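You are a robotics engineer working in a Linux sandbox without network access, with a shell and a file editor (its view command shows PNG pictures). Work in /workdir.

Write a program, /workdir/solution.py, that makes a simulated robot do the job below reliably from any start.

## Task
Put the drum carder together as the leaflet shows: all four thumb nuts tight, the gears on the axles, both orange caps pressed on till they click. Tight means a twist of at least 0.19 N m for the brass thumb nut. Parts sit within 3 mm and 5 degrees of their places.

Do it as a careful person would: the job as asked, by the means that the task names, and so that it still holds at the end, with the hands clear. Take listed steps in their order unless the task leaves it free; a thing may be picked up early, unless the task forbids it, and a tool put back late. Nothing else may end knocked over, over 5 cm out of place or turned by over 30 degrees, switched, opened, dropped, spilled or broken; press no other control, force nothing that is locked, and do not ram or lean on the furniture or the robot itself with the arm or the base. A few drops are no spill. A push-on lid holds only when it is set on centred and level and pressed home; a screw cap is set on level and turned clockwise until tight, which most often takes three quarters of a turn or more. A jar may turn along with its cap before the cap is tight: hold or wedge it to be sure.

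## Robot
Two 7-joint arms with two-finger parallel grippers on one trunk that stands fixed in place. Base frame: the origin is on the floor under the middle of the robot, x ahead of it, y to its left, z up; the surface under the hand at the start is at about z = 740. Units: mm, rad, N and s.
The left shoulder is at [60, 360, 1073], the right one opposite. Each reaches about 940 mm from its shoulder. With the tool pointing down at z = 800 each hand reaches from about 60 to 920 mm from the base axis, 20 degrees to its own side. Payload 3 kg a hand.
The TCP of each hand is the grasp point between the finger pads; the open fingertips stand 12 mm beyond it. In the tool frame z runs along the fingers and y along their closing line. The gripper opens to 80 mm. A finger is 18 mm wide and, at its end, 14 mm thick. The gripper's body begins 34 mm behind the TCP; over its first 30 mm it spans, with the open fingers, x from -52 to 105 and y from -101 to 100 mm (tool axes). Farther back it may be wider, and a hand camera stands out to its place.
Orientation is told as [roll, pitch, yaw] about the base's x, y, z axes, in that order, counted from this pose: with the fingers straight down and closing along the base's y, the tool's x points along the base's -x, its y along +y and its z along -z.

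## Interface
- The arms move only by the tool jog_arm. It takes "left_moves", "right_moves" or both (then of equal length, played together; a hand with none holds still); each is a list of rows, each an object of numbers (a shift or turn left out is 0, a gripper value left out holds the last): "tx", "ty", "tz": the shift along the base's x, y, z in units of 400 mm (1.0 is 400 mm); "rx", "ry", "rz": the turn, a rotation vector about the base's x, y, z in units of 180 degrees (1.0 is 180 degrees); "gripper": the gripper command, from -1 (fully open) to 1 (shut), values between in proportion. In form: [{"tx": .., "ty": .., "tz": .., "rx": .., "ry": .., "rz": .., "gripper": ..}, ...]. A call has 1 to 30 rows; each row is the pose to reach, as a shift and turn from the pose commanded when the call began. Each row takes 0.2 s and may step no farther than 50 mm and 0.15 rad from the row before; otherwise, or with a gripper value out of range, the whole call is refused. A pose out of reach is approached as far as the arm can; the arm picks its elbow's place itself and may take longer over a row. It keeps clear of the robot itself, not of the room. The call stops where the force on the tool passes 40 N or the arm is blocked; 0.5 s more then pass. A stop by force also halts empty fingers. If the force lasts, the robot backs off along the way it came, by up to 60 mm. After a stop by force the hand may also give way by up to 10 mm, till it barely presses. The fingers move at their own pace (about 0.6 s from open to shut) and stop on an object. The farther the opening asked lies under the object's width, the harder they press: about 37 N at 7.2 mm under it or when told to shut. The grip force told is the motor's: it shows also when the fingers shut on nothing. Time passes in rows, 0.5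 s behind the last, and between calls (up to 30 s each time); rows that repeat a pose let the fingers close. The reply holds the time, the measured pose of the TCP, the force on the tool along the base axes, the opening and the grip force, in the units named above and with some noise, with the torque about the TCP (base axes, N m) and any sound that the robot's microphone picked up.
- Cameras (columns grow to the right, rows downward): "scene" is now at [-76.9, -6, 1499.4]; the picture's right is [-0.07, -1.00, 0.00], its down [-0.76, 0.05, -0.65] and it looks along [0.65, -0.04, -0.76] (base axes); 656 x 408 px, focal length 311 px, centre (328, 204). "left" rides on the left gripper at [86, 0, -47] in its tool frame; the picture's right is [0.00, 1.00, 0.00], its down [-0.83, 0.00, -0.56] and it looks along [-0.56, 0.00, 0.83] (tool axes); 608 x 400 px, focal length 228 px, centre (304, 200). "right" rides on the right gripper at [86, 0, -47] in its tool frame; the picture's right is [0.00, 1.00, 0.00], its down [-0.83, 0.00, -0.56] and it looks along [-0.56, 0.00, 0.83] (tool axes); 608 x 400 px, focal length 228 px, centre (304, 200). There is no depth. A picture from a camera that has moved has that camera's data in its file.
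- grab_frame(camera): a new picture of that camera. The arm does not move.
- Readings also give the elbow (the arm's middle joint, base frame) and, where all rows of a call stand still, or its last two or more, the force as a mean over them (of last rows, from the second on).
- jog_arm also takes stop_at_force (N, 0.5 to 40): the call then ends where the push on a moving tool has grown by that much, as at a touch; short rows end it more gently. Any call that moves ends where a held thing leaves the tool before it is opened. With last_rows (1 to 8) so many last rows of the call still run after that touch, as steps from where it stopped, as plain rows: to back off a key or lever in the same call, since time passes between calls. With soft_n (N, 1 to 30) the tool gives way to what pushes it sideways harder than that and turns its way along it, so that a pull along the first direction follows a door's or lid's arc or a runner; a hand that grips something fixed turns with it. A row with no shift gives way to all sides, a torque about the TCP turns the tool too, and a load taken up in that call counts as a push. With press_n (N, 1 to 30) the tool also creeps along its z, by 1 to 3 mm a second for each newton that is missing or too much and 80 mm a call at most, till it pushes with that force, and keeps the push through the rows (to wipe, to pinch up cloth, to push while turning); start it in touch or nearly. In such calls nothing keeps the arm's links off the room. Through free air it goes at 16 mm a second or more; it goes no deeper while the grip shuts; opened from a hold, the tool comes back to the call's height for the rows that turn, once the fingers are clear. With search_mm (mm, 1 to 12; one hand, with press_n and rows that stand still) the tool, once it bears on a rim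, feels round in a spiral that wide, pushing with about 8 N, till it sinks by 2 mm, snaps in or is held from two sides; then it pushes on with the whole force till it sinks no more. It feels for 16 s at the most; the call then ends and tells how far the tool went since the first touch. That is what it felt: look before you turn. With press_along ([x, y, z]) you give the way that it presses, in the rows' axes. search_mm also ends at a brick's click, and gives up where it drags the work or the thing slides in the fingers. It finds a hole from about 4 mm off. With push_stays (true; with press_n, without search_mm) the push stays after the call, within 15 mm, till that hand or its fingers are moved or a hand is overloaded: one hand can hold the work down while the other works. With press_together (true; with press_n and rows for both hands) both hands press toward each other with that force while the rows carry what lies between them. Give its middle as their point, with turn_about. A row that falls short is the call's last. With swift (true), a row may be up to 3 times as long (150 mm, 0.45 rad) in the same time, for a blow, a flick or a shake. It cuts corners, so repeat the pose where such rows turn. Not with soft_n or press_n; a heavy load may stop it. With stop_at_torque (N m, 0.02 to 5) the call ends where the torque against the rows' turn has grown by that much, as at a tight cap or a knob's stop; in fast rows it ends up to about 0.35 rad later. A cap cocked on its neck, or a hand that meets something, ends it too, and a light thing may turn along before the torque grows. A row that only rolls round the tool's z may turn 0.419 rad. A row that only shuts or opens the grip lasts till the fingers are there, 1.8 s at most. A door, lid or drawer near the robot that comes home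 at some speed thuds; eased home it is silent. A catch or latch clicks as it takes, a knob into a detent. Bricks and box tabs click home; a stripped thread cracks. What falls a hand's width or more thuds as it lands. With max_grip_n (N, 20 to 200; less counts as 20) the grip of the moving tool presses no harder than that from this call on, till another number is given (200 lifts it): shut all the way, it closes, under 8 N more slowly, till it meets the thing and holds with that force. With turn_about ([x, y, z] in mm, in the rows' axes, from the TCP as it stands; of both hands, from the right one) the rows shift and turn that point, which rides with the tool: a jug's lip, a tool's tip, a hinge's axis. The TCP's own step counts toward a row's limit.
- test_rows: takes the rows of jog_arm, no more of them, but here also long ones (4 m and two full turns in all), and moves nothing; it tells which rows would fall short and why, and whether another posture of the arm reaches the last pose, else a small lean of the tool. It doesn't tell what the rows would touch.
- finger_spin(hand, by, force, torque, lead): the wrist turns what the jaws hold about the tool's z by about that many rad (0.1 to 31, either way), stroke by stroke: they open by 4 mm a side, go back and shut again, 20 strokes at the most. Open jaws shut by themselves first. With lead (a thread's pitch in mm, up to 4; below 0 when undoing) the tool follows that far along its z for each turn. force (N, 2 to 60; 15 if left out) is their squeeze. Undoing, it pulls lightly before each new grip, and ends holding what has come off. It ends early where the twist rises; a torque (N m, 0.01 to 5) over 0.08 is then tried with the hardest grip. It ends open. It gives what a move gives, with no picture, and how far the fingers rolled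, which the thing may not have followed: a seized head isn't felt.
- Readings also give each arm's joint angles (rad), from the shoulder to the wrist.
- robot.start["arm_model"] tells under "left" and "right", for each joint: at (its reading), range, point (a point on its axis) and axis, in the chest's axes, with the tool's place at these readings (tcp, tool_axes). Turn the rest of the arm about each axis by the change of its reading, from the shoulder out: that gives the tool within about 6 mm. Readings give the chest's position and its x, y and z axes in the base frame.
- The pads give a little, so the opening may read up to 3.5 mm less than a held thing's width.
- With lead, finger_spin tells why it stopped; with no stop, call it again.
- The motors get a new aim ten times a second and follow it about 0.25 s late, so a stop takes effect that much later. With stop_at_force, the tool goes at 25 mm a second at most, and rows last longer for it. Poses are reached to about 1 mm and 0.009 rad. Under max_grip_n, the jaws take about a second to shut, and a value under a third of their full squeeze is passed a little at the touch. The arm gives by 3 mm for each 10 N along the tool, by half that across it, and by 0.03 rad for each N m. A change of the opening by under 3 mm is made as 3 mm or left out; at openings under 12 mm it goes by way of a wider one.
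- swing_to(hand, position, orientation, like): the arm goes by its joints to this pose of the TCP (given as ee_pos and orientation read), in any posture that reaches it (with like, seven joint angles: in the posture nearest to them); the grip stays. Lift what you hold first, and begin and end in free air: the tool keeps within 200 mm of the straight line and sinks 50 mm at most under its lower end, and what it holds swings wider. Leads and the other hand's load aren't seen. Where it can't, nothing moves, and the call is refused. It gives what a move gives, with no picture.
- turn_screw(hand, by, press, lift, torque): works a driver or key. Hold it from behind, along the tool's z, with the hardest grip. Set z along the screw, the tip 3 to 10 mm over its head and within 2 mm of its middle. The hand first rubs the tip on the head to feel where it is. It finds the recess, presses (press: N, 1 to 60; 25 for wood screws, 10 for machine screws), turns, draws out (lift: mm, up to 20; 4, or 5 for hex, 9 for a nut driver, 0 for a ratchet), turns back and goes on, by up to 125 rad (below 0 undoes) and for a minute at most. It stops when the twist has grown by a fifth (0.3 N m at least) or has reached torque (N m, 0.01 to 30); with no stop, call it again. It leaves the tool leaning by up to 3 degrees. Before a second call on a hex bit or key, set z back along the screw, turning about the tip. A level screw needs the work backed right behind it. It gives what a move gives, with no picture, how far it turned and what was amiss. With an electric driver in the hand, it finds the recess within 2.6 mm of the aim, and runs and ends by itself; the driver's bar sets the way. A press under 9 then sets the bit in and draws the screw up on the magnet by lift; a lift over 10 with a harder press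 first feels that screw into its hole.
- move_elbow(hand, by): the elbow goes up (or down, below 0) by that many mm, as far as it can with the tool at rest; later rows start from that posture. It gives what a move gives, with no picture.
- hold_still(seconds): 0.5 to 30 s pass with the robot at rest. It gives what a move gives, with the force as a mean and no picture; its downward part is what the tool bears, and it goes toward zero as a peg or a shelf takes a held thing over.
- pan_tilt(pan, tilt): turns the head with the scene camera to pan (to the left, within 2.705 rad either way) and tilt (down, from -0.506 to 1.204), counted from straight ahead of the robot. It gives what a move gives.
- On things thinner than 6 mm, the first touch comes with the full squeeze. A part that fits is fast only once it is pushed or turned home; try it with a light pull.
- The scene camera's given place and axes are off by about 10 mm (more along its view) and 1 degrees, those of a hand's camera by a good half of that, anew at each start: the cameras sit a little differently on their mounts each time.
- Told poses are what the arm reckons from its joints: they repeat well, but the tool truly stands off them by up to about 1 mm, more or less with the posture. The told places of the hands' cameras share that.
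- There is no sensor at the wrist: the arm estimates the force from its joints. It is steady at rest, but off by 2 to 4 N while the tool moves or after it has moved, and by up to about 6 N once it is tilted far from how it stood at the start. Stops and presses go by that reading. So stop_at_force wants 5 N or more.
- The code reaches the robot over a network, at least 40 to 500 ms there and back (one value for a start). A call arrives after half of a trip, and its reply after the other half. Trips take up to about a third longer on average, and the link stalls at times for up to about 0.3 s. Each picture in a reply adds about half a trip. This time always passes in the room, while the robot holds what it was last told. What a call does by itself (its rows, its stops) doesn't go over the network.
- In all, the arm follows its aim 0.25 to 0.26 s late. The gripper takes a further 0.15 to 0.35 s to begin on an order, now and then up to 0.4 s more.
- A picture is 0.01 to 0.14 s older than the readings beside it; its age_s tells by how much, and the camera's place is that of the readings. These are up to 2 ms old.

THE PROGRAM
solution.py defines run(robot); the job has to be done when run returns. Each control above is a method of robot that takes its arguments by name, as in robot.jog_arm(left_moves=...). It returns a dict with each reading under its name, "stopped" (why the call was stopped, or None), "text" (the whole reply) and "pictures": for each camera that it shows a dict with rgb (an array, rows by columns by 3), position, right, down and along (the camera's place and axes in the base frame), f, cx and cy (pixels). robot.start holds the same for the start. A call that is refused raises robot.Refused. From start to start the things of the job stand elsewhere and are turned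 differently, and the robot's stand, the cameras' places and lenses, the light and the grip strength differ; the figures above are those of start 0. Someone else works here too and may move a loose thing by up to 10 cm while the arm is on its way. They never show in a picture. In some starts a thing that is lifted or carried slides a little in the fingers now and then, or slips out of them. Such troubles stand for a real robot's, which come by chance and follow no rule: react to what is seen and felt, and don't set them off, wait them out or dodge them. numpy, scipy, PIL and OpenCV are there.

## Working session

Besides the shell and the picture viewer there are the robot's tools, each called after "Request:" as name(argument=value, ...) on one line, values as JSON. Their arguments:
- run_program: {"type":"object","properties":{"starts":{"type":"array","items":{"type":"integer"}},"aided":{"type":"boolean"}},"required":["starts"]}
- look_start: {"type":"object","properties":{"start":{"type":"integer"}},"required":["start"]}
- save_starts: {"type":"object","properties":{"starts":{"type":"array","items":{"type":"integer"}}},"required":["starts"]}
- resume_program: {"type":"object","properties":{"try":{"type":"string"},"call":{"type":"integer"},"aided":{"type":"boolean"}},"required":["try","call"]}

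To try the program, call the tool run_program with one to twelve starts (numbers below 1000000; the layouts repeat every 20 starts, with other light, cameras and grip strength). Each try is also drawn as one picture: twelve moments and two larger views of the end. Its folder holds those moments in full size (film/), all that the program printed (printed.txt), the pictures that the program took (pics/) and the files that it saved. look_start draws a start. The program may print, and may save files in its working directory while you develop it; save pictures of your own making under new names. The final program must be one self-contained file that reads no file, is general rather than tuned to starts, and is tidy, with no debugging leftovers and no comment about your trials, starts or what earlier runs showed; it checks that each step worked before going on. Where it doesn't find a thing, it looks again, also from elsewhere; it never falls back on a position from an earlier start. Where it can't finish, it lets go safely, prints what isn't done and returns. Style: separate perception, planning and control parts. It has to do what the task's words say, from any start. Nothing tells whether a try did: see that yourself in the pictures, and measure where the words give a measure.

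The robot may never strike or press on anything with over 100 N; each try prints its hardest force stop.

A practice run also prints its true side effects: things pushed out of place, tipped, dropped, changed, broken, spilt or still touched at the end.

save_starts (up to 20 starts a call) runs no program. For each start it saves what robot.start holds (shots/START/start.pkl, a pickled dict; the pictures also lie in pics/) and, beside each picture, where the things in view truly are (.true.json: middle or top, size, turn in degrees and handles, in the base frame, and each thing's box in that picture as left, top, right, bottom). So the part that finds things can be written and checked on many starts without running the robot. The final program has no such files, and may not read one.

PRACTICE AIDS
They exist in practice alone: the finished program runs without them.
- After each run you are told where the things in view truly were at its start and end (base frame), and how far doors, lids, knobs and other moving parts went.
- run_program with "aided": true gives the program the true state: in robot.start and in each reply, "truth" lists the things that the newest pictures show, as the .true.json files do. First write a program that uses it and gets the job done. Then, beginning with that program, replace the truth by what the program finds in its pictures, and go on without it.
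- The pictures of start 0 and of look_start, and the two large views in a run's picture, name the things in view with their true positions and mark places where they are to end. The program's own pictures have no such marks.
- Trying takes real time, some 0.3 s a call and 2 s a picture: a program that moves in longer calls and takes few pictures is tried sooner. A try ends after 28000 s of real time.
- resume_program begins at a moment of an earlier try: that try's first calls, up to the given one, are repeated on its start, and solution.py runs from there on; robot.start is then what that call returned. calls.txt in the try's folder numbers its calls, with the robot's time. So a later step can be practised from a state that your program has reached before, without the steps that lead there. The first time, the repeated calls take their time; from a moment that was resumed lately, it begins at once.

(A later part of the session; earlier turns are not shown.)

```bash
cd /workdir && cat dev/src/e_scene.py dev/src/c_edges.py
```

```text
# =====================================================================================
# Perception: what stands where
# =====================================================================================

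TABLE_Z = 740.0
WORK_AREA = np.array([[220.0, -520.0], [900.0, 560.0]])
SURE, CERTAIN = 0.5, 0.68


@dataclass(eq=False)
class Part:
    kind: Kind
    pose: np.ndarray = None     # in the base frame; None while it is lost or held
    seat: tuple = None          # its place in the carder, once it is on
    last_seen: np.ndarray = None


def squared(T):
    """The pose with the axis that stands most nearly upright set quite upright."""
    k = np.argmax(np.abs(T[2, :3]))
    return aligned(T, np.eye(3)[k], np.sign(T[2, k]) * EZ)


def nearest_views(views, shape, T, most=8):
    points = apply(T, shape.points[thinned(len(shape.points), 40)])
    showing = [view for view in views if view.shows(points).mean() > 0.2]
    return sorted(showing, key=lambda view: np.linalg.norm(view.eye - points.mean(0)))[:most]


def unlike(kind, matches, most):
    """The poses of the best matches, leaving out each that is like a better one."""
    chosen = []
    for _, T in sorted(matches, key=lambda match: -match[0]):
        if len(chosen) < most and not any(kind.alike(T, other) for other in chosen):
            chosen.append(T)
    return chosen


class Scene:
    """The board, the carder as far as it is built, and the loose parts."""

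    def __init__(self):
        self.board, self.base, self.assembly = None, Part(BASE), BASE.shape
        self.parts = [Part(kind) for kind in STEPS for _ in kind.seats]

    @property
    def carder(self):
        return self.base.pose

    @property
    def mounted(self):
        return [part for part in self.parts if part.seat]

    def loose(self, kind):
        return [part for part in self.parts if part.kind is kind and not part.seat]

    def free_seats(self, kind):
        return [seat for seat in kind.seats if not any(part.kind is kind and part.seat == seat for part in self.parts)]

    def mount(self, part, seat):
        part.seat = seat
        part.pose = self.carder @ shift(*seat)
        self.assembly = Shape.joined([(BASE.shape, np.zeros(3))] + [(p.kind.shape, np.array(p.seat)) for p in self.mounted])

    def half_on(self, part):
        """The free seat on which a loose part has made a start and how far out it stands, or None."""
        kind = part.kind
        for seat in self.free_seats(kind) if part.pose is not None and not part.seat else ():
            out = (apply(inverse(self.carder), part.pose[:3, 3]) - seat) @ kind.way
            there = self.carder @ pose(seat + out * np.array(kind.way))
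            if -4 < out < kind.entry - 2 and any(kind.alike(there @ T, part.pose, 4, 10) for T in [np.eye(4), *kind.turns]):
                return seat, out
        return None

    def move_carder(self, T):
        for part in [part for part in self.parts if part.seat or self.half_on(part)]:
            part.pose = T @ inverse(self.carder) @ part.pose
        self.base.pose = T

    def fixtures(self):
        return [(BOARD, self.board), (TABLE, self.board), (LEAFLET, self.board @ LEAFLET_ON_BOARD), (RACKS, self.board)]

    def things(self, *without):
        """Shapes and poses of the parts. To leave out the base is to leave out the whole carder."""
        without = list(without) + (self.mounted if self.base in without else [])
        return [(p.kind.shape, p.pose) for p in [self.base] + self.parts if p.pose is not None and p not in without]

    def screens(self, *without):
        """All that can hide a thing from a camera."""
        return self.things(*without) + self.fixtures()

    def floating(self, part, T):
        """How far a part at this pose is from all that could bear it."""
        return min(shape.distance(apply(inverse(P) @ T, part.kind.shape.points)).min() for shape, P in self.screens(part))

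    def ground_under(self, shape, T):
        """The height of the board if the shape lies wholly over it, else that of the table."""
        over_board = BOARD.distance(apply(inverse(self.board) @ T, shape.points) * [1, 1, 0] - EZ) < 0
        return self.board[2, 3] - (0 if over_board.all() else BOARD_THICKNESS)

    def on_even_ground(self, shape, T):
        """Whether there is no rack and no edge of the board under the shape."""
        points = apply(inverse(self.board) @ T, shape.points) * [1, 1, 0]
        over_board = BOARD.distance(points - EZ) < 0
        return over_board.all() == over_board.any() and RACKS.distance(points + EZ).min() > 0

    def rate(self, shape, fit, views, others):
        """How far a fit can be trusted: right ones come near 1, wrong ones stay under SURE."""
        if fit.count < 25:
            return 0.0
        return fit.score * min(1.0, 0.4 + 1.2 * colour_match(shape, fit.pose, views, others))

    def settle(self, part, start, views, slack=(6, 6, 3, 12, 12, 10)):
        """The pose near start at which a loose part fits the pictures best, and its rating."""
        shape, others = part.kind.shape, self.screens(part)
        views = nearest_views(views, shape, start)
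        fit = fit_edges(shape, start, views, self.things(part), slack, (6, 4, 2))
        level = squared(fit.pose)
        if gap(level, fit.pose)[1] < (12 if self.on_even_ground(shape, fit.pose) and part.kind.leanings else 4):
            fit = fit_edges(shape, level, views, others, (3, 3, 1, 0.1, 0.1, 5), (3, 2))
        return fit.pose, self.rate(shape, fit, views, others) - 0.03 * np.clip(self.floating(part, fit.pose) - 3, 0, 5)

    def volume(self, part, shape, views, area, heights):
        return Volume(views, np.r_[area[0] - shape.radius, min(heights)], np.r_[area[1] + shape.radius, max(heights)],
                      {solid.colour for solid in shape.solids} - {None}, self.things(part))

    def guesses(self, part, shape, rests, views, area, most):
        """Likely poses of a shape in an area, out of the given poses of rest."""
        volume = self.volume(part, shape, views, area, np.concatenate([apply(rest, shape.points)[:, 2] for rest in rests]))
        return unlike(part.kind, [match for rest in rests for match in volume.matches(shape, rest, most)], most)

    def likely_poses(self, part, views, area, most):
        """Poses in which a part may lie flat on the table or the board, in a rack or in a seat."""
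        kind, top = part.kind, self.board[2, 3]
        rests = [moved(rest, EZ * ground) for rest in kind.resting_poses() for ground in (top - BOARD_THICKNESS, top)]
        rests += [pose(EZ * (top + rack[2, 3])) for rack in kind.racks[:1]]
        seats = [self.carder @ shift(*seat) for seat in self.free_seats(kind) if self.mounted]
        return self.guesses(part, kind.shape, rests, views, area, most) + seats

    def odd_poses(self, part, views, area):
        """Poses in which a part may lie tilted, or on top of other things."""
        shape, ground = part.kind.shape, self.board[2, 3] - BOARD_THICKNESS
        matches = self.volume(part, shape, views, area, (ground, ground + 150)).tumbles(shape, ground)
        flips = [shift(*shape.centre) @ flip @ shift(*-shape.centre) for flip in HALF_TURNS]
        poses = [(-k, T @ flip) for k, T in enumerate(unlike(part.kind, matches, 8)) for flip in [np.eye(4)] + flips]
        return unlike(part.kind, poses, 24)

    def search(self, parts, views, area=WORK_AREA, least=SURE, thorough=False):
        """Looks for lost parts of one kind all over an area. Sets the poses of those that are found."""
        first, kind, lost = parts[0], parts[0].kind, list(parts)
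        fits = [self.settle(first, T, views) for T in self.likely_poses(first, views, area, 6 + 6 * len(parts))]
        if thorough:
            fits += [self.settle(first, T, views) for T in self.odd_poses(first, views, area)]
        for T, rating in sorted(fits, key=lambda fit: -fit[1]):
            centre = apply(T, kind.shape.centre)
            if lost and rating > least and all(shape.distance(apply(inverse(P), centre)) > 2 for shape, P in self.things()):
                lost.pop().pose = kind.nearest(T, self.board)
        return not lost

    def find_board(self, views):
        """Finds the board by way of a part in its rack, and confirms it by the board's own outline."""
        for kind in (GUARD, BASE, LARGE_DRUM, WHITE_GEAR):
            part, rack = Part(kind), kind.racks[0]
            rest = shift(z=TABLE_Z + BOARD_THICKNESS + rack[2, 3])
            for guess in self.guesses(part, kind.shape, [rest], views, WORK_AREA, 3):
                anchor = fit_edges(kind.shape, guess, views, slack=(6, 6, 6, 0.1, 0.1, 10), reaches=(6, 4, 2))
                fit = fit_edges(BOARD, anchor.pose @ inverse(rack), views, slack=(8, 8, 2, 0.02, 0.02, 2), reaches=(10, 6, 3, 2))
                if anchor.score > SURE and fit.score > SURE:
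                    self.board = fit.pose
                    return True
        return False

    def take_stock(self, views):
        """Finds the parts that are still lost, in their racks or elsewhere. Returns whether all are known."""
        kinds = {kind: [p for p in [self.base] + self.parts if p.kind is kind and p.pose is None] for kind in [BASE] + STEPS}
        racked = [(part, self.board @ rack) for kind, parts in kinds.items() for part, rack in zip(parts, kind.racks)
                  if len(parts) == len(kind.racks)]
        for part, T in racked:
            part.pose = T
        for part, T in racked:
            found, rating = self.settle(part, T, views, (3, 3, 1, 0.1, 0.1, 2))
            part.pose = found if rating > SURE else None
        lost = [[part for part in parts if part.pose is None] for parts in kinds.values()]
        return all([self.search(parts, views) for parts in lost if parts])

    def follow_carder(self, views):
        """Measures the carder's pose anew, and searches about if it was moved. Returns whether it is known."""
        others = self.screens(self.base)

        def best_fit(starts):
            levelled = [shift(*T[:2, 3], self.board[2, 3] + BASE.racks[0][2, 3]) @ turn(EZ, heading(T[:3, 0])) for T in starts]
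            return max((fit_edges(self.assembly, T, views, others, (6, 6, 1, 0.1, 0.1, 4), (6, 3, 2)) for T in levelled),
                       key=lambda fit: fit.score * (fit.count > 100))

        fit = best_fit([self.carder])
        if fit.score < CERTAIN:
            area = self.carder[:2, 3] + np.array([[-130], [130]])
            fit = best_fit([fit.pose] + self.guesses(self.base, self.assembly, [shift(z=self.carder[2, 3])], views, area, 5))
        if fit.score > SURE and fit.count > 100:
            self.move_carder(fit.pose)
        return fit.score > SURE and fit.count > 100

    def axle_shift(self, seat, views):
        """How far beside a seat the tip of its axle lies, as a drum has some play in its bearings."""
        axle = np.array([seat[0], 0, AXLE_Z])
        parts = [part for part in self.mounted if part.seat[::2] == seat[::2]]
        shape = Shape.joined([(part.kind.shape, part.seat - axle) for part in parts])
        fit = fit_edges(shape, self.carder @ pose(axle), views, self.screens(*parts), (0.7, 1.5, 0.3, 0.05, 0.01, 0.7),
                        (3, 2), axes=self.carder[:3, :3])
        return apply(inverse(self.carder) @ fit.pose, AXLE_TIP * EY)[0] - seat[0] if fit.score > SURE else 0.0

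    def trace(self, part, starts, views):
        """The pose, near one of the starts on the way to its seat, at which a part fits best, and its rating."""
        shape, way, others = part.kind.shape, np.abs(part.kind.way), self.screens(part)
        slack = np.r_[1.2 + 3 * way, 1.5 + 20 * way * (part.kind is BLACK_GEAR)]
        fits = [fit_edges(shape, T, views, others, slack, (4, 3, 2), axes=self.carder[:3, :3]) for T in starts]
        return max(((fit.pose, self.rate(shape, fit, views, others)) for fit in fits), key=lambda found: found[1])

    def follow(self, part, views):
        """Measures a loose part's pose anew, and searches about if it was moved. Returns whether it is known."""
        before = part.pose
        found, rating = self.trace(part, [before], views) if self.half_on(part) else self.settle(part, before, views)
        part.pose, part.last_seen = None, before[:3, 3]
        if rating < CERTAIN:
            self.search([part], views, before[:2, 3] + np.array([[-130], [130]]), max(SURE, rating + 0.08))
        if part.pose is not None or rating > SURE:
            part.pose = part.kind.nearest(found if part.pose is None else part.pose, before)
        return part.pose is not None


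def seen_in_hand(shape, starts, views):
    """The best fit of a held shape, in the tool frame. It can slide and pivot between the pads only."""
    views = [view.from_hand() for view in views]
    return max((fit_edges(shape, T, views, slack=(4, 0.05, 4, 0.05, 5, 0.05), reaches=(8, 4, 2)) for T in starts),
               key=lambda fit: fit.score * (fit.count >= 15 * len(views)))


def slide_in_hand(kind, expected, earlier, views):
    """How a held part has slid since an earlier picture, as a motion in the tool frame, or None if it has not."""
    shape = kind.shape
    then, now = seen_in_hand(shape, [expected], [earlier]), seen_in_hand(shape, [expected], views)
    if now.score < max(SURE, then.score - 0.15):
        slides = [*itertools.product((-6, 0, 6), (-6, 0, 6, 12), (-20, -10, 0, 10, 20)),
                  *itertools.product((0,), (0, 6), range(-85, 90, 10))]
        starts = [shift(x, 0, z) @ turn(EY, degrees) @ then.pose for x, z, degrees in slides]
        now = seen_in_hand(shape, [now.pose, seen_in_hand(shape, starts, views[-1:]).pose], views)
    again = seen_in_hand(shape, [now.pose], [earlier])
    before = again.pose if again.score > then.score - 0.05 else then.pose
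    after, view = kind.nearest(now.pose, before), earlier.from_hand()
    (pixels, depth), (new_pixels, _) = (view.project(apply(T, shape.points)) for T in (before, after))
    shifted = np.linalg.norm(new_pixels - pixels, axis=1)[view.contains(pixels, depth)]
    return after @ inverse(before) if now.score > SURE and len(shifted) and np.median(shifted) > 1.8 else None


# =====================================================================================
# Perception: cameras
# =====================================================================================

CAMERA_MOUNT = shift(86, 0, -47) @ turn(EZ, 90) @ turn(EX, -34.2)
PALM_FACE = Shape([Box((-21, 21), (-101, 101), (-36, -34))], grain=300.0)


def slipped(error):
    return twisted(np.eye(4), error)


class Camera:
    """How a camera truly sits, as a shift and turn from its told place, in its own axes."""

    def __init__(self):
        self.error = np.zeros(6)

    @property
    def error(self):
        return self._error

    @error.setter
    def error(self, error):
        self._error, self.slip = error, slipped(error)


class View:
    """One picture, with the place of its camera and of the hand that carries it."""

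    def __init__(self, picture, camera, width=80.0):
        self.rgb = np.asarray(picture["rgb"], np.uint8)
        self.told = pose(picture["position"], nearest_rotation(
            np.column_stack([picture["right"], picture["down"], picture["along"]])))
        self.f, self.centre = float(picture["f"]), np.array([picture["cx"], picture["cy"]]) - 0.5
        self.size = np.array(self.rgb.shape[1::-1])
        self.camera, self.tool, self.width = camera, self.told @ inverse(CAMERA_MOUNT), width
        self.carried, self.cache = [], {}

    def from_hand(self):
        """The same picture with the tool frame for its base frame."""
        view = copy.copy(self)
        view.told, view.tool, view.carried = CAMERA_MOUNT, np.eye(4), []
        return view

    def frame(self, error=None):
        return self.told @ (self.camera.slip if error is None else slipped(error))

    @property
    def eye(self):
        return self.frame()[:3, 3]

    def project(self, points):
        """Pixels and depths of points in the base frame."""
        T = self.frame()
        local = (np.asarray(points, float) - T[:3, 3]) @ T[:3, :3]
        depth = local[..., 2]
        return self.centre + self.f * local[..., :2] / np.maximum(depth, 1.0)[..., None], depth

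    def rays(self, pixels, error=None):
        flat = (np.asarray(pixels, float) - self.centre) / self.f
        return unit(np.concatenate([flat, np.ones_like(flat[..., :1])], -1) @ self.frame(error)[:3, :3].T)

    def at_height(self, pixels, z):
        rays = self.rays(pixels)
        return self.eye + rays * ((z - self.eye[2]) / np.minimum(rays[..., 2], -1e-3))[..., None]

    def contains(self, pixels, depth, margin=3):
        return (depth > 20) & ((pixels >= margin) & (pixels < self.size - 1 - margin)).all(-1)

    def remembered(self, name, make):
        if name not in self.cache:
            self.cache[name] = make()
        return self.cache[name]

    @property
    def tones(self):
        """Brightness and two colour differences, lightly smoothed, for finding edges."""
        def make():
            root = np.sqrt(self.rgb.astype(np.float32) + 12)
            r, g, b = cv2.split(root * (10 / np.median(root)))
            return cv2.merge([cv2.GaussianBlur((r + g + b) / 3, (0, 0), 0.5),
                              cv2.GaussianBlur(r - g, (0, 0), 0.7), cv2.GaussianBlur((r + g) / 2 - b, (0, 0), 0.7) * 0.7])
        return self.remembered("tones", make)

    def covered(self, things):
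        """True where the picture shows one of the things, given as pairs of shape and pose."""
        mask = np.zeros(self.rgb.shape[:2], np.uint8)
        for shape, T in things:
            for solid in shape.solids:
                pixels, depth = self.project(apply(T, solid.hull(300.0)))
                if depth.max() > 0 and np.abs(pixels).max() < 1e5:
                    cv2.fillConvexPoly(mask, cv2.convexHull(np.round(pixels).astype(np.int32)), 1)
        return cv2.dilate(mask, np.ones((7, 7), np.uint8)) > 0

    @property
    def own_hand(self):
        """True where the picture shows the fingers or the gripper's body."""
        hand = [finger_shape(round(self.width)), PALM_FACE]
        return self.remembered("hand", lambda: self.covered([] if self.tool is None else [(s, self.tool) for s in hand]))

    def shows(self, points, others=()):
        """Which points lie in the picture, hidden neither by the hand nor by the others."""
        pixels, depth = self.project(points)
        shown = self.contains(pixels, depth)
        columns, rows = np.round(pixels[shown]).astype(int).T
        shown[shown] = ~self.own_hand[rows, columns]
        eye = self.eye
        for shape, T in others:
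            if shown.any():
                back = inverse(T)
                shown[shown] = ~shape.blocks(apply(back, points[shown]), apply(back, eye))
        return shown


def sample(image, pixels):
    flat = pixels.reshape(-1, 2).astype(np.float32)
    padded = np.resize(flat, (-(-len(flat) // 256) * 256, 2)).reshape(-1, 256, 2)
    values = cv2.remap(image, padded[..., 0], padded[..., 1], cv2.INTER_LINEAR, borderMode=cv2.BORDER_REPLICATE)
    return values.reshape((-1,) + image.shape[2:])[:len(flat)].reshape(pixels.shape[:-1] + image.shape[2:])


# =====================================================================================
# Perception: fitting a shape to the edges in the pictures
# =====================================================================================

class EdgeSearch:
    """The picture's edges that lie near a shape's edges, searched across each of them."""
    PEAKS, STRIDE, FAINT = 4, 0.5, 0.14

    def __init__(self, view, shape, T, others, reach):
        rows = shape.edges(apply(inverse(T), view.eye))
        points = apply(T, rows[:, :3])
        lifted = points + 0.6 * rows[:, 6:9] @ T[:3, :3].T
        pixels, _ = view.project(points)
        along = view.project(points + 0.5 * rows[:, 3:6] @ T[:3, :3].T)[0] - pixels
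        others = list(others) + [load for load in view.carried if load[0] is not shape]
        keep = view.shows(lifted, others) & (np.linalg.norm(along, axis=1) > 0.08)
        self.view, self.local, self.pixels = view, rows[keep, :3], pixels[keep]
        if not keep.any():
            return
        along = unit(along[keep])
        self.across = np.column_stack([-along[:, 1], along[:, 0]])
        steps = np.arange(-reach - 1.5, reach + 1.6, self.STRIDE)
        grid = (self.pixels[:, None, None] + steps[:, None, None] * self.across[:, None, None]
                + np.array([-1.6, -0.8, 0, 0.8, 1.6])[:, None] * along[:, None, None])
        profile = sample(view.tones, grid).mean(2)
        slope = np.linalg.norm(profile[:, 3:] - profile[:, :-3], axis=2) / (3 * self.STRIDE)
        left, middle, right = slope[:, :-2], slope[:, 1:-1], slope[:, 2:]
        places = (steps[2:-3] + self.STRIDE / 2
                  + self.STRIDE * np.clip(0.5 * (right - left) / np.maximum(2 * middle - left - right, 1e-6), -1, 1))
        height = np.where((middle >= left) & (middle > right), middle, 0)
        best = np.argsort(-height, 1)[:, :self.PEAKS]
        height = np.take_along_axis(height, best, 1)
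        self.places = np.take_along_axis(places, best, 1)
        self.strength = height ** 2 / (height ** 2 + self.FAINT ** 2) * np.sqrt(height / (height[:, :1] + 1e-6))

    def misfit(self, T, blur, local=None):
        """Distance of each sample to its likely edge, its weight, and its derivative by a twist of T."""
        points = apply(T, self.local if local is None else local)
        pixels, depth = self.view.project(points)
        away = self.places - ((pixels - self.pixels) * self.across).sum(1)[:, None]
        belief = self.strength * np.exp(-0.5 * (away / blur) ** 2)
        total = belief.sum(1)
        flat = (pixels - self.view.centre) / self.view.f
        push = np.column_stack([self.across, -(self.across * flat).sum(1)]) * (self.view.f / depth)[:, None]
        push = push @ self.view.frame()[:3, :3].T
        return ((belief * away).sum(1) / (total + 1e-9), total / (total + 0.25),
                np.hstack([push, np.cross(points - T[:3, 3], push)]))


@dataclass
class Fit:
    pose: np.ndarray
    score: float
    count: int
    spread: np.ndarray


def fit_edges(shape, start, views, others=(), slack=(5, 5, 5, 5, 5, 5), reaches=(5, 3, 2), expected=None, axes=np.eye(3)):
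    """The pose near start at which the shape's edges match the pictures best.

    slack is how far the pose may lie from the expected one (mm and degrees along the base axes).
    The score is the share of the edges that were found, between 0 and 1."""
    axes = np.kron(np.eye(2), axes)
    stiffness = axes @ np.diag(1 / (np.array(slack, float) * np.r_[1, 1, 1, np.radians([1, 1, 1])]) ** 2) @ axes.T
    expected = start if expected is None else expected
    T, searches, normal = start, [], stiffness
    for reach in reaches:
        searches = [s for s in (EdgeSearch(v, shape, T, others, reach) for v in views) if len(s.local)]
        if not searches:
            return Fit(start, 0.0, 0, np.array(slack, float))
        for blur in np.geomspace(0.6 * reach, max(0.3 * reach, 0.7), 5):
            away, weight, change = (np.concatenate(x) for x in zip(*(s.misfit(T, blur) for s in searches)))
            weighted = change * weight[:, None]
            normal = weighted.T @ change + stiffness
            T = twisted(T, np.linalg.solve(normal, weighted.T @ away + stiffness @ twist_between(T, expected)))
    weight = np.concatenate([s.misfit(T, 0.7)[1] for s in searches])
    doubt = np.sqrt(np.diag(axes.T @ np.linalg.inv(normal) @ axes))
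    return Fit(T, float(weight.mean() / 0.8), len(weight), np.r_[doubt[:3], np.degrees(doubt[3:])])
```

```bash
cd /workdir && cat dev/src/e_finding.py; cat dev/tools.py | head -150; cat dev/plan_test.py dev/lg.sh dev/ed.py dev/x1.py
```

```text
# =====================================================================================
# Perception: finding a thing anywhere on the table by its colours and edges
# =====================================================================================

# Middle and spread of log(red / green), log(green / blue) and log(brightness / the picture's median).
COLOURS = {
    "red": ((0.85, 0.14, -0.4), (0.33, 0.15, 0.8)), "green": ((-0.45, 0.29, -0.6), (0.22, 0.15, 0.7)),
    "blue": ((-0.12, -0.37, -0.5), (0.15, 0.2, 0.7)), "brass": ((0.23, 0.95, -0.2), (0.12, 0.27, 0.9)),
    "orange": ((0.52, 0.75, -0.1), (0.12, 0.27, 0.7)), "walnut": ((0.3, 0.38, -0.9), (0.13, 0.17, 0.45)),
    "wood": ((0.19, 0.32, 0.05), (0.1, 0.12, 0.5)), "black": ((0.05, 0.1, -1.2), (0.15, 0.2, 0.55)),
    "white": ((0.04, 0.13, 0.15), (0.09, 0.12, 0.5)), "steel": ((0.0, 0.04, 0.1), (0.08, 0.1, 0.7))}


def likeness(view, colour):
    """How well each pixel matches a colour, between 0 and 1."""
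    def tints():
        r, g, b = cv2.split(cv2.GaussianBlur(view.rgb.astype(np.float32), (0, 0), 1.0) + 8)
        return np.log(cv2.merge([r / g, g / b, (r + g + b) / np.median(r + g + b)]))
    middle, width = np.array(COLOURS[colour], np.float32)
    return 1 / (1 + (((view.remembered("tints", tints) - middle) / width) ** 2).sum(-1) ** 2 / 5)


def edge_field(view):
    """The direction of the edges near each pixel, as the cosine and sine of its double angle."""
    dx, dy = (cv2.Sobel(view.tones, -1, *order, scale=1 / 8) for order in ((1, 0), (0, 1)))
    field = cv2.merge([(dy * dy - dx * dx).sum(-1), -2 * (dx * dy).sum(-1)])
    field /= np.linalg.norm(field, axis=-1, keepdims=True) + 2 * EdgeSearch.FAINT ** 2
    return 2 * cv2.GaussianBlur(field, (0, 0), 1.8)


def coloured_points(shape, step):
    """Points on the shape's outer faces, with their normals and the names of their colours."""
    points, normals, names = [], [], []
    for solid in shape.solids:
        if solid.colour:
            p, n = solid.surface(step)
            outer = np.min([s.distance(p + 0.6 * n) for s in shape.solids], 0) > 0
            points, normals, names = points + [p[outer]], normals + [n[outer]], names + [solid.colour] * outer.sum()
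    return np.vstack(points), np.vstack(normals), np.array(names)


def colour_match(shape, T, views, others=()):
    """How well the pictures show the shape's colours at this pose, each colour counting alike."""
    points, normals, names = coloured_points(shape, shape.radius / 8)
    points, normals = apply(T, points + 0.6 * normals), normals @ T[:3, :3].T
    matches = {}
    for view in views:
        seen = (unit(view.eye - points) * normals).sum(1) > 0.3
        seen[seen] = view.shows(points[seen], list(others) + [(shape, T)] + [c for c in view.carried if c[0] is not shape])
        for name in set(names[seen]):
            pixels = view.project(points[seen & (names == name)])[0]
            matches.setdefault(name, []).extend(sample(view.remembered(name, lambda: likeness(view, name)), pixels))
    return float(np.mean([np.mean(m) for m in matches.values()])) if matches else 0.0


def thinned(count, most):
    return np.random.default_rng(0).permutation(count)[:most]


def even_choice(names, allowed, most):
    """Indices of allowed points, as many of each colour."""
    groups = [np.flatnonzero(allowed & (names == name)) for name in sorted(set(names))]
    return np.concatenate([group[thinned(len(group), most // len(groups))] for group in groups])


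class Volume:
    """What the pictures say of each cell in a block of space: its colours and the edges through it."""
    CELL = 4.0
    PAIRS = np.triu_indices(3)

    def __init__(self, views, low, high, colours, known=()):
        self.low = np.array(low, float)
        axes = [np.arange(a, b + self.CELL, self.CELL, np.float32) for a, b in zip(low, high)]
        cells = np.stack(np.meshgrid(*axes, indexing="ij"), -1)
        self.size, cells = np.array(cells.shape[:3]), cells.reshape(-1, 3)
        sums, seen = np.zeros((6 + len(colours), len(cells)), np.float32), np.full(len(cells), 0.7, np.float32)
        for view in views:
            pixels, depth = view.project(cells)
            inside = np.flatnonzero(view.contains(pixels, depth) & (depth < 520))
            columns, rows = np.round(pixels[inside]).astype(int).T
            inside = inside[~(view.own_hand | view.covered(list(known) + view.carried))[rows, columns]]
            if len(inside):
                pixels = pixels[inside]
                sums[:6, inside] += self.edge_forms(view, pixels)
                for k, name in enumerate(colours):
                    sums[6 + k, inside] += sample(view.remembered(name, lambda: likeness(view, name)), pixels)
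                seen[inside] += 1
        self.layers = np.ascontiguousarray((sums / seen).reshape(-1, *self.size).transpose(3, 0, 1, 2))
        self.channel = {name: 6 + k for k, name in enumerate(colours)}

    def edge_forms(self, view, pixels):
        """Quadratic forms that tell how well an edge along a direction in space fits the picture."""
        cosine, sine = sample(view.remembered("field", lambda: edge_field(view)), pixels).T
        x, y = ((pixels - view.centre) / view.f).astype(np.float32).T
        right, down, along = view.frame()[:3, :3].T.astype(np.float32)[..., None]
        a, b = (right - x * along) / np.sqrt(1 + x * x), (down - y * along) / np.sqrt(1 + y * y)
        i, j = self.PAIRS
        return cosine * (a[i] * a[j] - b[i] * b[j]) + sine * (a[i] * b[j] + b[i] * a[j])

    def form_of(self, tangents):
        i, j = self.PAIRS
        return (tangents[..., i] * tangents[..., j] * np.where(i == j, 1, 2)).astype(np.float32)

    def window(self, channel, point, margin):
        x, y, z = np.round((point - [0, 0, self.low[2]]) / self.CELL).astype(int)
        return self.layers[np.clip(z, 0, self.size[2] - 1), channel, margin + x:self.size[0] - margin + x,
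                           margin + y:self.size[1] - margin + y]

    def matches(self, shape, rest, most):
        """The likeliest poses of a shape that lies like rest, at any place and heading: (score, pose)."""
        eyes = [apply(inverse(rest), rest[:3, 3] + [x, y, 400]) for x, y in ((0, 0), (250, 0), (-250, 0), (0, 250), (0, -250))]
        edges = np.vstack([shape.edges(eye) for eye in eyes])
        edges = edges[thinned(len(edges), 50)]
        points, normals, names = coloured_points(shape, shape.radius / 12)
        chosen = even_choice(names, normals @ rest[2, :3] > -0.1, 30)
        reach = np.linalg.norm(apply(rest, np.vstack([edges[:, :3], points[chosen]]))[:, :2], axis=1).max()
        margin = int(reach / self.CELL) + 1
        poses = [turn(EZ, yaw) @ rest for yaw in np.degrees(spread(2 * np.pi, 1.5 * self.CELL / reach))]
        scores = np.zeros((len(poses), *(self.size[:2] - 2 * margin)), np.float32)
        for score, T in zip(scores, poses):
            for point, form in zip(apply(T, edges[:, :3]), self.form_of(edges[:, 3:6] @ T[:3, :3].T)):
                score += np.einsum("k,kxy->xy", form * (2 / len(edges)), self.window(slice(6), point, margin))
            for point, name in zip(apply(T, points[chosen]), names[chosen]):
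                score += self.window(self.channel[name], point, margin) / len(chosen)
        peaks = np.argwhere(scores == maximum_filter(scores, (5, 5, 5), mode="wrap"))
        peaks = peaks[np.argsort(-scores[tuple(peaks.T)])[:most]]
        return [(scores[k, x, y], moved(poses[k], np.r_[self.low[:2] + self.CELL * (margin + np.array([x, y])), 0]))
                for k, x, y in peaks]

    def judge(self, shape):
        """A function that scores the shape at many rotations and places of its centre, seen from above."""
        eyes = [shape.centre + 400 * unit(corner) for corner in itertools.product(SIDES, repeat=3)]
        edges = np.vstack([shape.edges(eye) for eye in eyes])
        edges = edges[thinned(len(edges), 80)].astype(np.float32)
        points, normals, names = coloured_points(shape, shape.radius / 12)
        chosen = even_choice(names, names != "", 48)
        channels = [self.channel[name] for name in names[chosen]]

        def scores(rotations, centres):
            def turned(vectors):
                return np.asarray(vectors, np.float32) @ rotations.transpose(0, 2, 1)

            def cells(own_points):
                places = (turned(own_points - shape.centre) + (centres - self.low)[:, None]) / self.CELL
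                return np.moveaxis(np.clip(np.round(places).astype(int), 0, self.size - 1), -1, 0)

            def upper_mean(values, outward):
                upper = rotations[:, 2] @ outward.T > -0.2
                return (values * upper).sum(1) / (upper.sum(1) + 1)

            x, y, z = cells(edges[:, :3])
            along = (self.layers[z, :6, x, y] * self.form_of(turned(edges[:, 3:6]))).sum(-1)
            x, y, z = cells(points[chosen])
            return 2 * upper_mean(along, edges[:, 6:9]) + upper_mean(self.layers[z, channels, x, y], normals[chosen])

        return scores

    def tumbles(self, shape, ground):
        """The likeliest poses of a shape that may lie any way round, by narrowing down random ones: (score, pose)."""
        random, scores = np.random.default_rng(0), self.judge(shape)
        corners = shape.points[ConvexHull(shape.points).vertices] - shape.centre
        corners = corners[thinned(len(corners), 40)]

        def best(rotations, centres, most, most_together):
            centres[:, 2] = np.maximum(centres[:, 2], ground - (rotations[:, 2] @ corners.T).min(1))
            score = np.concatenate([scores(rotations[k:k + 4000].astype(np.float32), centres[k:k + 4000])
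                                    for k in range(0, len(centres), 4000)])
            kept, crowd = [], collections.Counter()
            for k in np.argsort(-score)[:40 * most]:
                place = tuple(centres[k] // 20)
                crowd[place] += 1
                kept += [k] * (crowd[place] <= most_together and len(kept) < most)
            return rotations[kept], centres[kept], score[kept]

        count = self.size.prod() // 3
        rotations, centres, score = best(Rotation.random(count, random_state=0).as_matrix(),
                                         self.low + random.random((count, 3)) * self.size * self.CELL, 1500, 60)
        for radians, mm in zip((1.5, 1.0, 0.5, 0.3, 0.2, 0.12, 0.08, 0.05, 0.03), np.geomspace(8, 1, 9)):
            parents = np.tile(np.arange(len(centres)), 20)
            sway = random.normal(size=(2, len(parents), 3)) * (np.arange(len(parents)) >= len(centres))[:, None]
            rotations, centres, score = best(Rotation.from_rotvec(radians * sway[0]).as_matrix() @ rotations[parents],
                                             centres[parents] + mm * sway[1], 800, 60)
        return [(s, pose(centre - R @ shape.centre, R)) for s, R, centre in zip(score, rotations, centres)]
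import glob,json,pickle,os,sys
SRC=sorted(glob.glob('/workdir/dev/src/*.py'))
exec(compile(''.join(open(f).read() for f in SRC),'all','exec'),globals())
np.set_printoptions(precision=2,suppress=True,linewidth=170)
CAM0=pose((86,0,-47),nearest_rotation(np.array([[0,1,0],[-.8271,0,-.562],[-.562,0,.8271]]).T))
def old_views(run,herun='runs/005_start0'):
    he=pickle.load(open(herun+'/he.pkl','rb')); cams={}
    for c in ('left','right'): cams[c]=Camera(); cams[c].error=he[c,6]
    V={}
    for f in sorted(glob.glob(run+'/pics/*.png')):
        n,c=os.path.basename(f)[:-4].split('_')
        if c=='scene' or n=='000': continue
        d=json.load(open(f[:-4]+'.json')); d['rgb']=cv2.imread(f)[:,:,::-1].copy()
        v=View(d,cams[c]); v.name=f'{n}{c[0]}'; V[int(n)]=v
    return V
def overlay(v,items,sc=3,pad=14,others=(),crop=True,size=None,flip=True):
    pts=[]
    for shape,T in items:
        rows=shape.edges(apply(inverse(T),v.eye)); P=apply(T,rows[:,:3]); k=v.shows(P+0.6*rows[:,6:9]@T[:3,:3].T,list(others)+[i for i in items if i[1] is not T]); pts.append(v.project(P[k])[0])
    a=np.vstack(pts) if pts else np.zeros((0,2))
    lo,hi=(np.maximum(a.min(0)-pad,0).astype(int),np.minimum(a.max(0)+pad,v.size).astype(int)) if crop and len(a) else (np.zeros(2,int),v.size)
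    im=v.rgb[lo[1]:hi[1],lo[0]:hi[0]]
    if size: sc=min(size[0]/im.shape[1],size[1]/im.shape[0])
    im=cv2.resize(im,None,fx=sc,fy=sc,interpolation=cv2.INTER_CUBIC); im=(255*(im/255.)**0.8).astype(np.uint8)
    for k,p in enumerate(pts):
        for q in (p-lo+.5)*sc-.5: cv2.circle(im,tuple(np.round(q*8).astype(int)),int(8*min(1.2,0.4*sc)),[(0,255,255),(255,0,255),(255,255,0),(0,255,0)][k%4],-1,cv2.LINE_AA,3)
    if flip: im=im[::-1,::-1].copy()
    cv2.putText(im,str(getattr(v,'name','')),(3,12),0,.45,(255,255,0),1)
    return im
def sheet(ims,cols,out='/workdir/pics/a.png'):
    h=max(i.shape[0] for i in ims); w=max(i.shape[1] for i in ims); rows=(len(ims)+cols-1)//cols
    S=np.zeros((rows*h,cols*w,3),np.uint8)
    for k,i in enumerate(ims): S[k//cols*h:k//cols*h+i.shape[0],k%cols*w:k%cols*w+i.shape[1]]=i
    cv2.imwrite(out,S[:,:,::-1])
def show(T):
    return f"{np.round(T[:3,3],2)} zyx {np.round(Rotation.from_matrix(T[:3,:3]).as_euler('ZYX',degrees=True),2)}"
def fit_dims(make,D,items,others=()):
    """items: list of (T, views). Gauss-Newton over poses and dimensions."""
    D=dict(D); keys=list(D); Ts=[T for T,_ in items]
    for it,reach in enumerate((4,3,2,2,2,2)):
        sh=make(D); J=[];r=[];w=[]
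        for n,(_,views) in enumerate(items):
            T=Ts[n]=fit_edges(sh,Ts[n],views,others,reaches=(reach,)).pose
            for v in views:
                s=EdgeSearch(v,sh,T,others,reach)
                if not len(s.local): continue
                away,wt,ch=s.misfit(T,max(.7,reach*.35)); eye=apply(inverse(T),v.eye); Jd=np.zeros((len(away),len(keys)))
                from scipy.spatial import cKDTree
                for k,key in enumerate(keys):
                    e=make({**D,key:D[key]+0.01}).edges(eye)[:,:3]; d,i=cKDTree(e).query(s.local); dl=np.where((d<0.03)[:,None],e[i]-s.local,0)/0.01
                    Jd[:,k]=((dl@T[:3,:3].T)*ch[:,:3]).sum(1)
                Jp=np.zeros((len(away),6*len(items))); Jp[:,6*n:6*n+6]=ch
                J.append(np.hstack([Jd,Jp])); r.append(away); w.append(wt)
        J=np.vstack(J);r=np.concatenate(r);w=np.concatenate(w)
        H=(J*w[:,None]).T@J+np.diag(np.r_[np.ones(len(keys))*.5,np.tile([.01,.01,.01,100,100,100],len(items))]); x=np.linalg.solve(H,(J*w[:,None]).T@r)
        for k,key in enumerate(keys): D[key]+=x[k]
        Ts=[twisted(T,x[len(keys)+6*n:][:6]) for n,T in enumerate(Ts)]
    sd=np.sqrt(np.diag(np.linalg.inv(H)))
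    print('  '.join(f'{k}={D[k]:.2f}({sd[i]:.2f})' for i,k in enumerate(keys)),'score %.2f'%(w.mean()/.8))
    return D,Ts
K0=pose((640,-160,0))@turn(EZ,-108)
def exp_views(run):
    V=[]
    for f in sorted(glob.glob(run+'/v*.pkl')):
        d=pickle.load(open(f,'rb')); c=Camera(); c.error=d['err']; v=View(d['p'],c,d['tool'],d['width']); v.name=f"{len(V)}{d['hand'][0]}"; V.append(v)
    return V
def survey(s,cal=True):
    run=glob.glob(f'/workdir/runs/022_start{s}')[0]; cams={c:Camera() for c in ('left','right')}; V=[]
    for f in sorted(glob.glob(run+'/pics/*.png')):
        n,c=os.path.basename(f)[:-4].split('_')
        if c=='scene' or n=='000': continue
        d=json.load(open(f[:-4]+'.json')); d['rgb']=cv2.imread(f)[:,:,::-1].copy()
        v=View(d,cams[c]); v.name=f'{s}:{len(V)}{c[0]}'; v.side=c; V.append(v)
    if cal:
        p=run+'/he2.pkl'
        if not os.path.exists(p):
            for c in cams: calibrate(cams[c],[v for v in V if v.side==c])
            pickle.dump({c:cams[c].error for c in cams},open(p,'wb'))
        for c,e in pickle.load(open(p,'rb')).items(): cams[c].error=e
    return V
import re
def truths(s):
    blk=open('/workdir/truths.txt').read().split('== ')[1+s%20].splitlines()[1:]; out=[]
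    for l in blk:
        m=re.match(r'\s*(.*?) \[(.*?)\] \[(.*?)\] (\S+) (\S+)',l)
        if m: out.append((m[1],np.array(eval(m[2])),float(m[4]),float(m[5])))
    return out
def kit(s):
    w=[p for n,p,_,_ in truths(s) if 'white' in n][0]; return shift(*np.round((w-[440,-131,799])/50)*50)@K0
STARTS=[102,104,105,106,108,109,110,113,116,117]
def tw(A,B):
    t=twist_between(A,B); return np.r_[t[:3],np.degrees(t[3:])]
def kk(u,v,z,yaw=0): return shift(u,v,z)@turn(EZ,yaw)
SH=dict(base=base_shape(),wall0=wall_shape(),wall1=wall_shape(),rail0=rail_shape(),rail1=rail_shape(),guard=cross_bar_shape('red',Box((7,28),(-25,25),(-5,0),'red')),brush=cross_bar_shape('wood',Box((-14,-7),(-23,23),(-4,3),'black')),
  large=drum_shape(40.1,'red'),small=drum_shape(14.1,'blue'),white=gear_shape(44.8,'white'),black=gear_shape(23.6,'black',crank_solids()),cap0=cap_shape(),cap1=cap_shape())
PK=dict(base=kk(-17.3,0,767.5),wall0=kk(-303.4,-8,781,90),wall1=kk(-257.4,-8,781,90),rail0=kk(-212.3,-8,761,90),rail1=kk(-172.2,-8,761,90),guard=kk(-222,-199,759),brush=kk(-154.2,-199,759),
  large=kk(194.7,36,797),small=kk(224.3,-148.2,777),white=kk(34.3,-198.5,799.3),black=kk(134.1,-198.8,799.2),cap0=kk(-250.8,-124.8,755.3),cap1=kk(-200.9,-125,755.3))
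def reaches_of(s):
    st=pickle.load(open(f'/workdir/shots/{s%20}/start.pkl','rb')); chest=pose(st["chest position"], nearest_rotation(np.array(st["chest axes"]).T))
    return {c:Reach(st['arm_model'][c],chest) for c in ('left','right')}
def true_scene(s):
    sc=Scene(); K=kit(s); sc.board=K@shift(-36.5,-.5,747); sc.base.pose=sc.board@BASE.racks[0]
    for kind in STEPS:
        ps=[p for p in sc.parts if p.kind is kind]
        for p,r in zip(ps,kind.racks): p.pose=sc.board@r
        if not kind.racks:
            for p,(n,c,y,t) in zip(ps,[t for t in truths(s) if kind.name in t[0]]):
                if kind is CHUTE and t>30: R=turn(EZ,y)@turn(EY,t)
                else: R=turn(K[:3,0],t)@turn(EZ,y)
                p.pose=shift(*c)@R@shift(*-kind.shape.centre)
    return sc
def tdesc(T,F):
    l,y=lean_and_yaw(inverse(F)@T); return f"{np.round((inverse(F)@T)[:3,3]).astype(int)} y{y:.0f} l{np.degrees(l[:2]).round().astype(int)}"
def run_views(run):
    """Views of a pipeline run, with .scene() to rebuild the believed scene."""
    run='/workdir/runs/'+run; V=[]; f=open(run+'/views.pkl','rb')
    while True:
        try: d=pickle.load(f)
        except EOFError: break
        V.append(d)
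    PICS=sorted([p for p in glob.glob(run+'/pics/*.png') if not os.path.basename(p).startswith('000')],key=lambda p:int(os.path.basename(p).split('_')[0]))
    PICS=PICS[len(PICS)-len(V):]
    class Lazy:
        data=V
        def __len__(s): return len(V)
        @functools.lru_cache(None)
        def view(s,k):
            d=V[k]; p=PICS[k][:-4]
            j=json.load(open(p+'.json')); j['rgb']=cv2.imread(p+'.png')[:,:,::-1].copy()
            c=Camera(); c.error=next((e['err'] for e in V[k:] if e['side']==d['side'] and np.abs(e['err']).sum()>0),d['err'])
            v=View(j,c,d['width']); v.name=f"{k}{d['side'][0]}"
            if d['load']: v.carried=[(KINDS[d['load'][0]].shape, v.tool@d['load'][1])]
            return v
        def __getitem__(s,k): return [s.view(i) for i in range(len(V))[k]] if isinstance(k,slice) else s.view(k)
        def scene(s,k):
            d=V[k]['scene']; sc=Scene(); sc.board,sc.base.pose=d['board'],d['base']
            for p,(T,seat,last) in zip(sc.parts,d['parts']):
                p.pose,p.last_seen=T,last
                if seat: sc.mount(p,seat)
            return sc
    return Lazy()
KINDS={k.name:k for k in STEPS+[BASE]}
def plain(v,sc=1):
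    im=(255*(v.rgb/255.)**0.8).astype(np.uint8)[::-1,::-1].copy(); im=cv2.resize(im,None,fx=sc,fy=sc,interpolation=cv2.INTER_CUBIC); cv2.putText(im,str(v.name),(3,12),0,.45,(255,255,0),1); return im
exec(open('dev/tools.py').read())
import time
def relay(pl,sc,parts,tag):
    t=time.time()
    for q in parts:
        P=pl.relay(q)[0]
        if P:
            print(f'  {tag} {q.kind.name:12s}',P.side[0],'tilt %.0f'%angle(q.pose[:3,2],EZ),'pick',tdesc(P.pick.pose@P.hold.tool,sc.board),'o%.0f'%P.pick.opening,'| put',tdesc(P.put.goal.pose()@P.hold.tool,sc.board),round(time.time()-t,1))
            q.pose=P.put.goal.pose(); return q
    print('  NONE',tag,parts[0].kind.name)
for s in map(int,sys.argv[1:]):
    sc=true_scene(s); pl=Planner(sc,reaches_of(s)); print('start',s,sc.board[:2,3])
    for q in sc.loose(NUT):
        if hemmed_in(q.pose,Obstacles(sc,foreseen=True)): relay(pl,sc,[q],'early')
    for kind in STEPS:
        for _ in kind.seats:
            t=time.time(); parts=sc.loose(kind)
            for _ in range(3):
                P=pl.next_move(parts)
                if P is None or P.put.goal.seat: break
                q=P.pick.part; print(f'  relay {q.kind.name:12s}',P.side[0],'tilt %.0f'%angle(q.pose[:3,2],EZ),'pick',tdesc(P.pick.pose@P.hold.tool,sc.board),'o%.0f'%P.pick.opening,'| put',tdesc(P.put.goal.pose()@P.hold.tool,sc.board),round(time.time()-t,1)); q.pose=P.put.goal.pose(); t=time.time()
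            if P is None: print(' ',kind.name,'NONE',round(time.time()-t,1)); part,seat=parts[0],sc.free_seats(kind)[0]
            else:
                part,seat=P.pick.part,P.put.goal.seat
                print(f'  {kind.name:12s}',P.side[0],'pick',tdesc(P.pick.pose@P.hold.tool,sc.board),'o%.0f'%P.pick.opening,'| put',tdesc(P.put.goal.pose()@P.hold.tool,sc.carder),'short',P.put.short,'bs',P.put.backstop,'gc %.1f'%P.put.goal.cost,round(time.time()-t,1))
            if kind is NUT:
                part.pose=sc.carder@shift(*seat)@shift(z=7); f=pl.spinning(seat); print('     spin',f and (f[0],tdesc(f[1],sc.carder)) or 'NONE')
            if kind is WHITE_GEAR and P:
                part.pose=P.put.goal.pose(P.put.short); P=pl.homing(part,*sc.half_on(part)); print('     home',P and (P.side,tdesc(P.put.goal.pose()@P.hold.tool,sc.carder)) or 'NONE')
            sc.mount(part,seat)
    sys.stdout.flush()
#!/bin/sh
# compact log view: lg.sh run from to [extra grep -v pattern]
sed -n "${2:-1},${3:-9999}p" runs/$1/log.txt | grep -v -E "carder True|stopped in row . \((left|right) hand\): it sank${4:+|$4}" | sed -e 's/np.float64//g' -e 's/  */ /g' -e 's/\[ /[/g' -e 's/ \]/]/g' | cut -c1-${W:-150}
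import sys
def edit(path, *pairs):
    s=open('/workdir/dev/'+path).read()
    for a,b in zip(pairs[::2],pairs[1::2]):
        if isinstance(a,tuple):   # (start, end): replace from start up to (not including) end
            assert s.count(a[0])==1,('start',s.count(a[0]),a[0]); i=s.index(a[0]); j=len(s) if a[1] is None else s.index(a[1],i+1); s=s[:i]+b+s[j:]
        else:
            assert s.count(a)==1,(s.count(a),a); s=s.replace(a,b)
    open('/workdir/dev/'+path,'w').write(s)
def _x(job):
    sk=job.skills; sc=job.scene; L=sk.link
    def st(arm,tag): log(tag, _rel(sc.carder,arm.tool)[:3], 'yaw %.1f'%lean_and_yaw(arm.tool)[1], 'J',np.array(arm.reading('joint angles')).round(2).tolist(),'T',arm.reading('torque'),'F',arm.force,'w',arm.width)
    def txt(): log('TEXT', ' | '.join(l for l in L.state['text'].splitlines() if not re.match(r'(left|right)_|chest|head|time',l))[:700])
    part=[p for p in sc.loose(NUT) if sc.half_on(p)][0]; seat,out=sc.half_on(part)
    side,tool=job.planner.spinning(seat); arm=sk.take_over(side); b=sk.arms[other(side)]
    # out of reach
    sk.fly(b,downward((560,b.aim[1,3],1120)))
    a0=b.aim; far=moved(a0,[330,0,0]); L.act('jog_arm',**{b.side+'_moves':as_rows(a0,paced(a0,[far],45)+[far])}); log('far',far[:3,3],b.tool[:3,3]); txt()
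    L.act('jog_arm',**{b.side+'_moves':as_rows(a0,paced(a0,[moved(a0,[-200,0,0])],45))}); log('back 200',b.tool[:3,3]); txt()
    b.aim=b.tool; sk.park(b)
    local = inverse(sc.carder) @ tool
    views = sk.look_about(arm, tool, SPIN_OPENING) + sk.look_from(arm, [raised(tool, STAND_OFF)], SPIN_OPENING)
    sk.find_carder(views); tool=sc.carder@local
    arm.go(raised(tool, STAND_OFF - 10), raised(tool, max(0.0, out - 1)), step=5, stop_at_force=10); st(arm,'down')
    L.act('finger_spin',hand=side,by=6,lead=1,torque=0.3,force=30); st(arm,'spun 6'); txt()
    def back(z):
        arm.aim=arm.tool; T=raised(tool,z); arm.move(*arm.reach.sweep(arm.aim,T),width=SPIN_OPENING); st(arm,'back')
    back(out-2)
    # own strokes
    for k in range(22):
        z=max(0,out-2-k*2.4/6.28); a=raised(tool,z)@turn(EZ,-69); e=raised(tool,max(0,z-0.38))@turn(EZ,69)
        rows=paced(arm.aim,[a],45,0.4); L.act('jog_arm',**{side+'_moves':as_rows(arm.aim,rows+[a],33)+as_rows(arm.aim,[a],0)},max_grip_n=20) if k==0 else L.act('jog_arm',**{side+'_moves':as_rows(arm.aim,[arm.aim],33)+as_rows(arm.aim,rows+[a],33)+as_rows(arm.aim,[a],0)})
        arm.aim=a; t0=arm.reading('torque')[2]; f0=arm.force
        s=L.act('jog_arm',**{side+'_moves':as_rows(a,paced(a,[e],45,0.3))},stop_at_torque=0.2); arm.aim=arm.tool if s else e
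        log('stroke',k,'turned %.0f'%gap(a,arm.tool)[1],t0,arm.reading('torque')[2],f0,arm.force,arm.width,arm.reading('grasp_force'))
        if s: txt(); break
    for lim in (0.3,0.3,0.4):
        arm.grip(33); st(arm,'open'); a=tool@turn(EZ,-20); arm.move(*arm.reach.sweep(arm.aim,a)); arm.move(a,width=0,max_grip_n=200); st(arm,'shut')
        e=a@turn(EZ,40); s=L.act('jog_arm',**{side+'_moves':as_rows(a,paced(a,[e],45,0.03))},stop_at_torque=lim); arm.aim=arm.tool if s else e; st(arm,'turned %.1f'%gap(a,arm.tool)[1]); txt()
    arm.grip(38); back(0)
    L.act('finger_spin',hand=side,by=3,lead=1,torque=0.3,force=30); st(arm,'spun'); txt(); back(0)
    sk.withdraw(arm); sk.inspect(arm, part, Goal(sc.carder, shift(*seat), NUT.entry, seat=seat))
Job.assemble=_x
```

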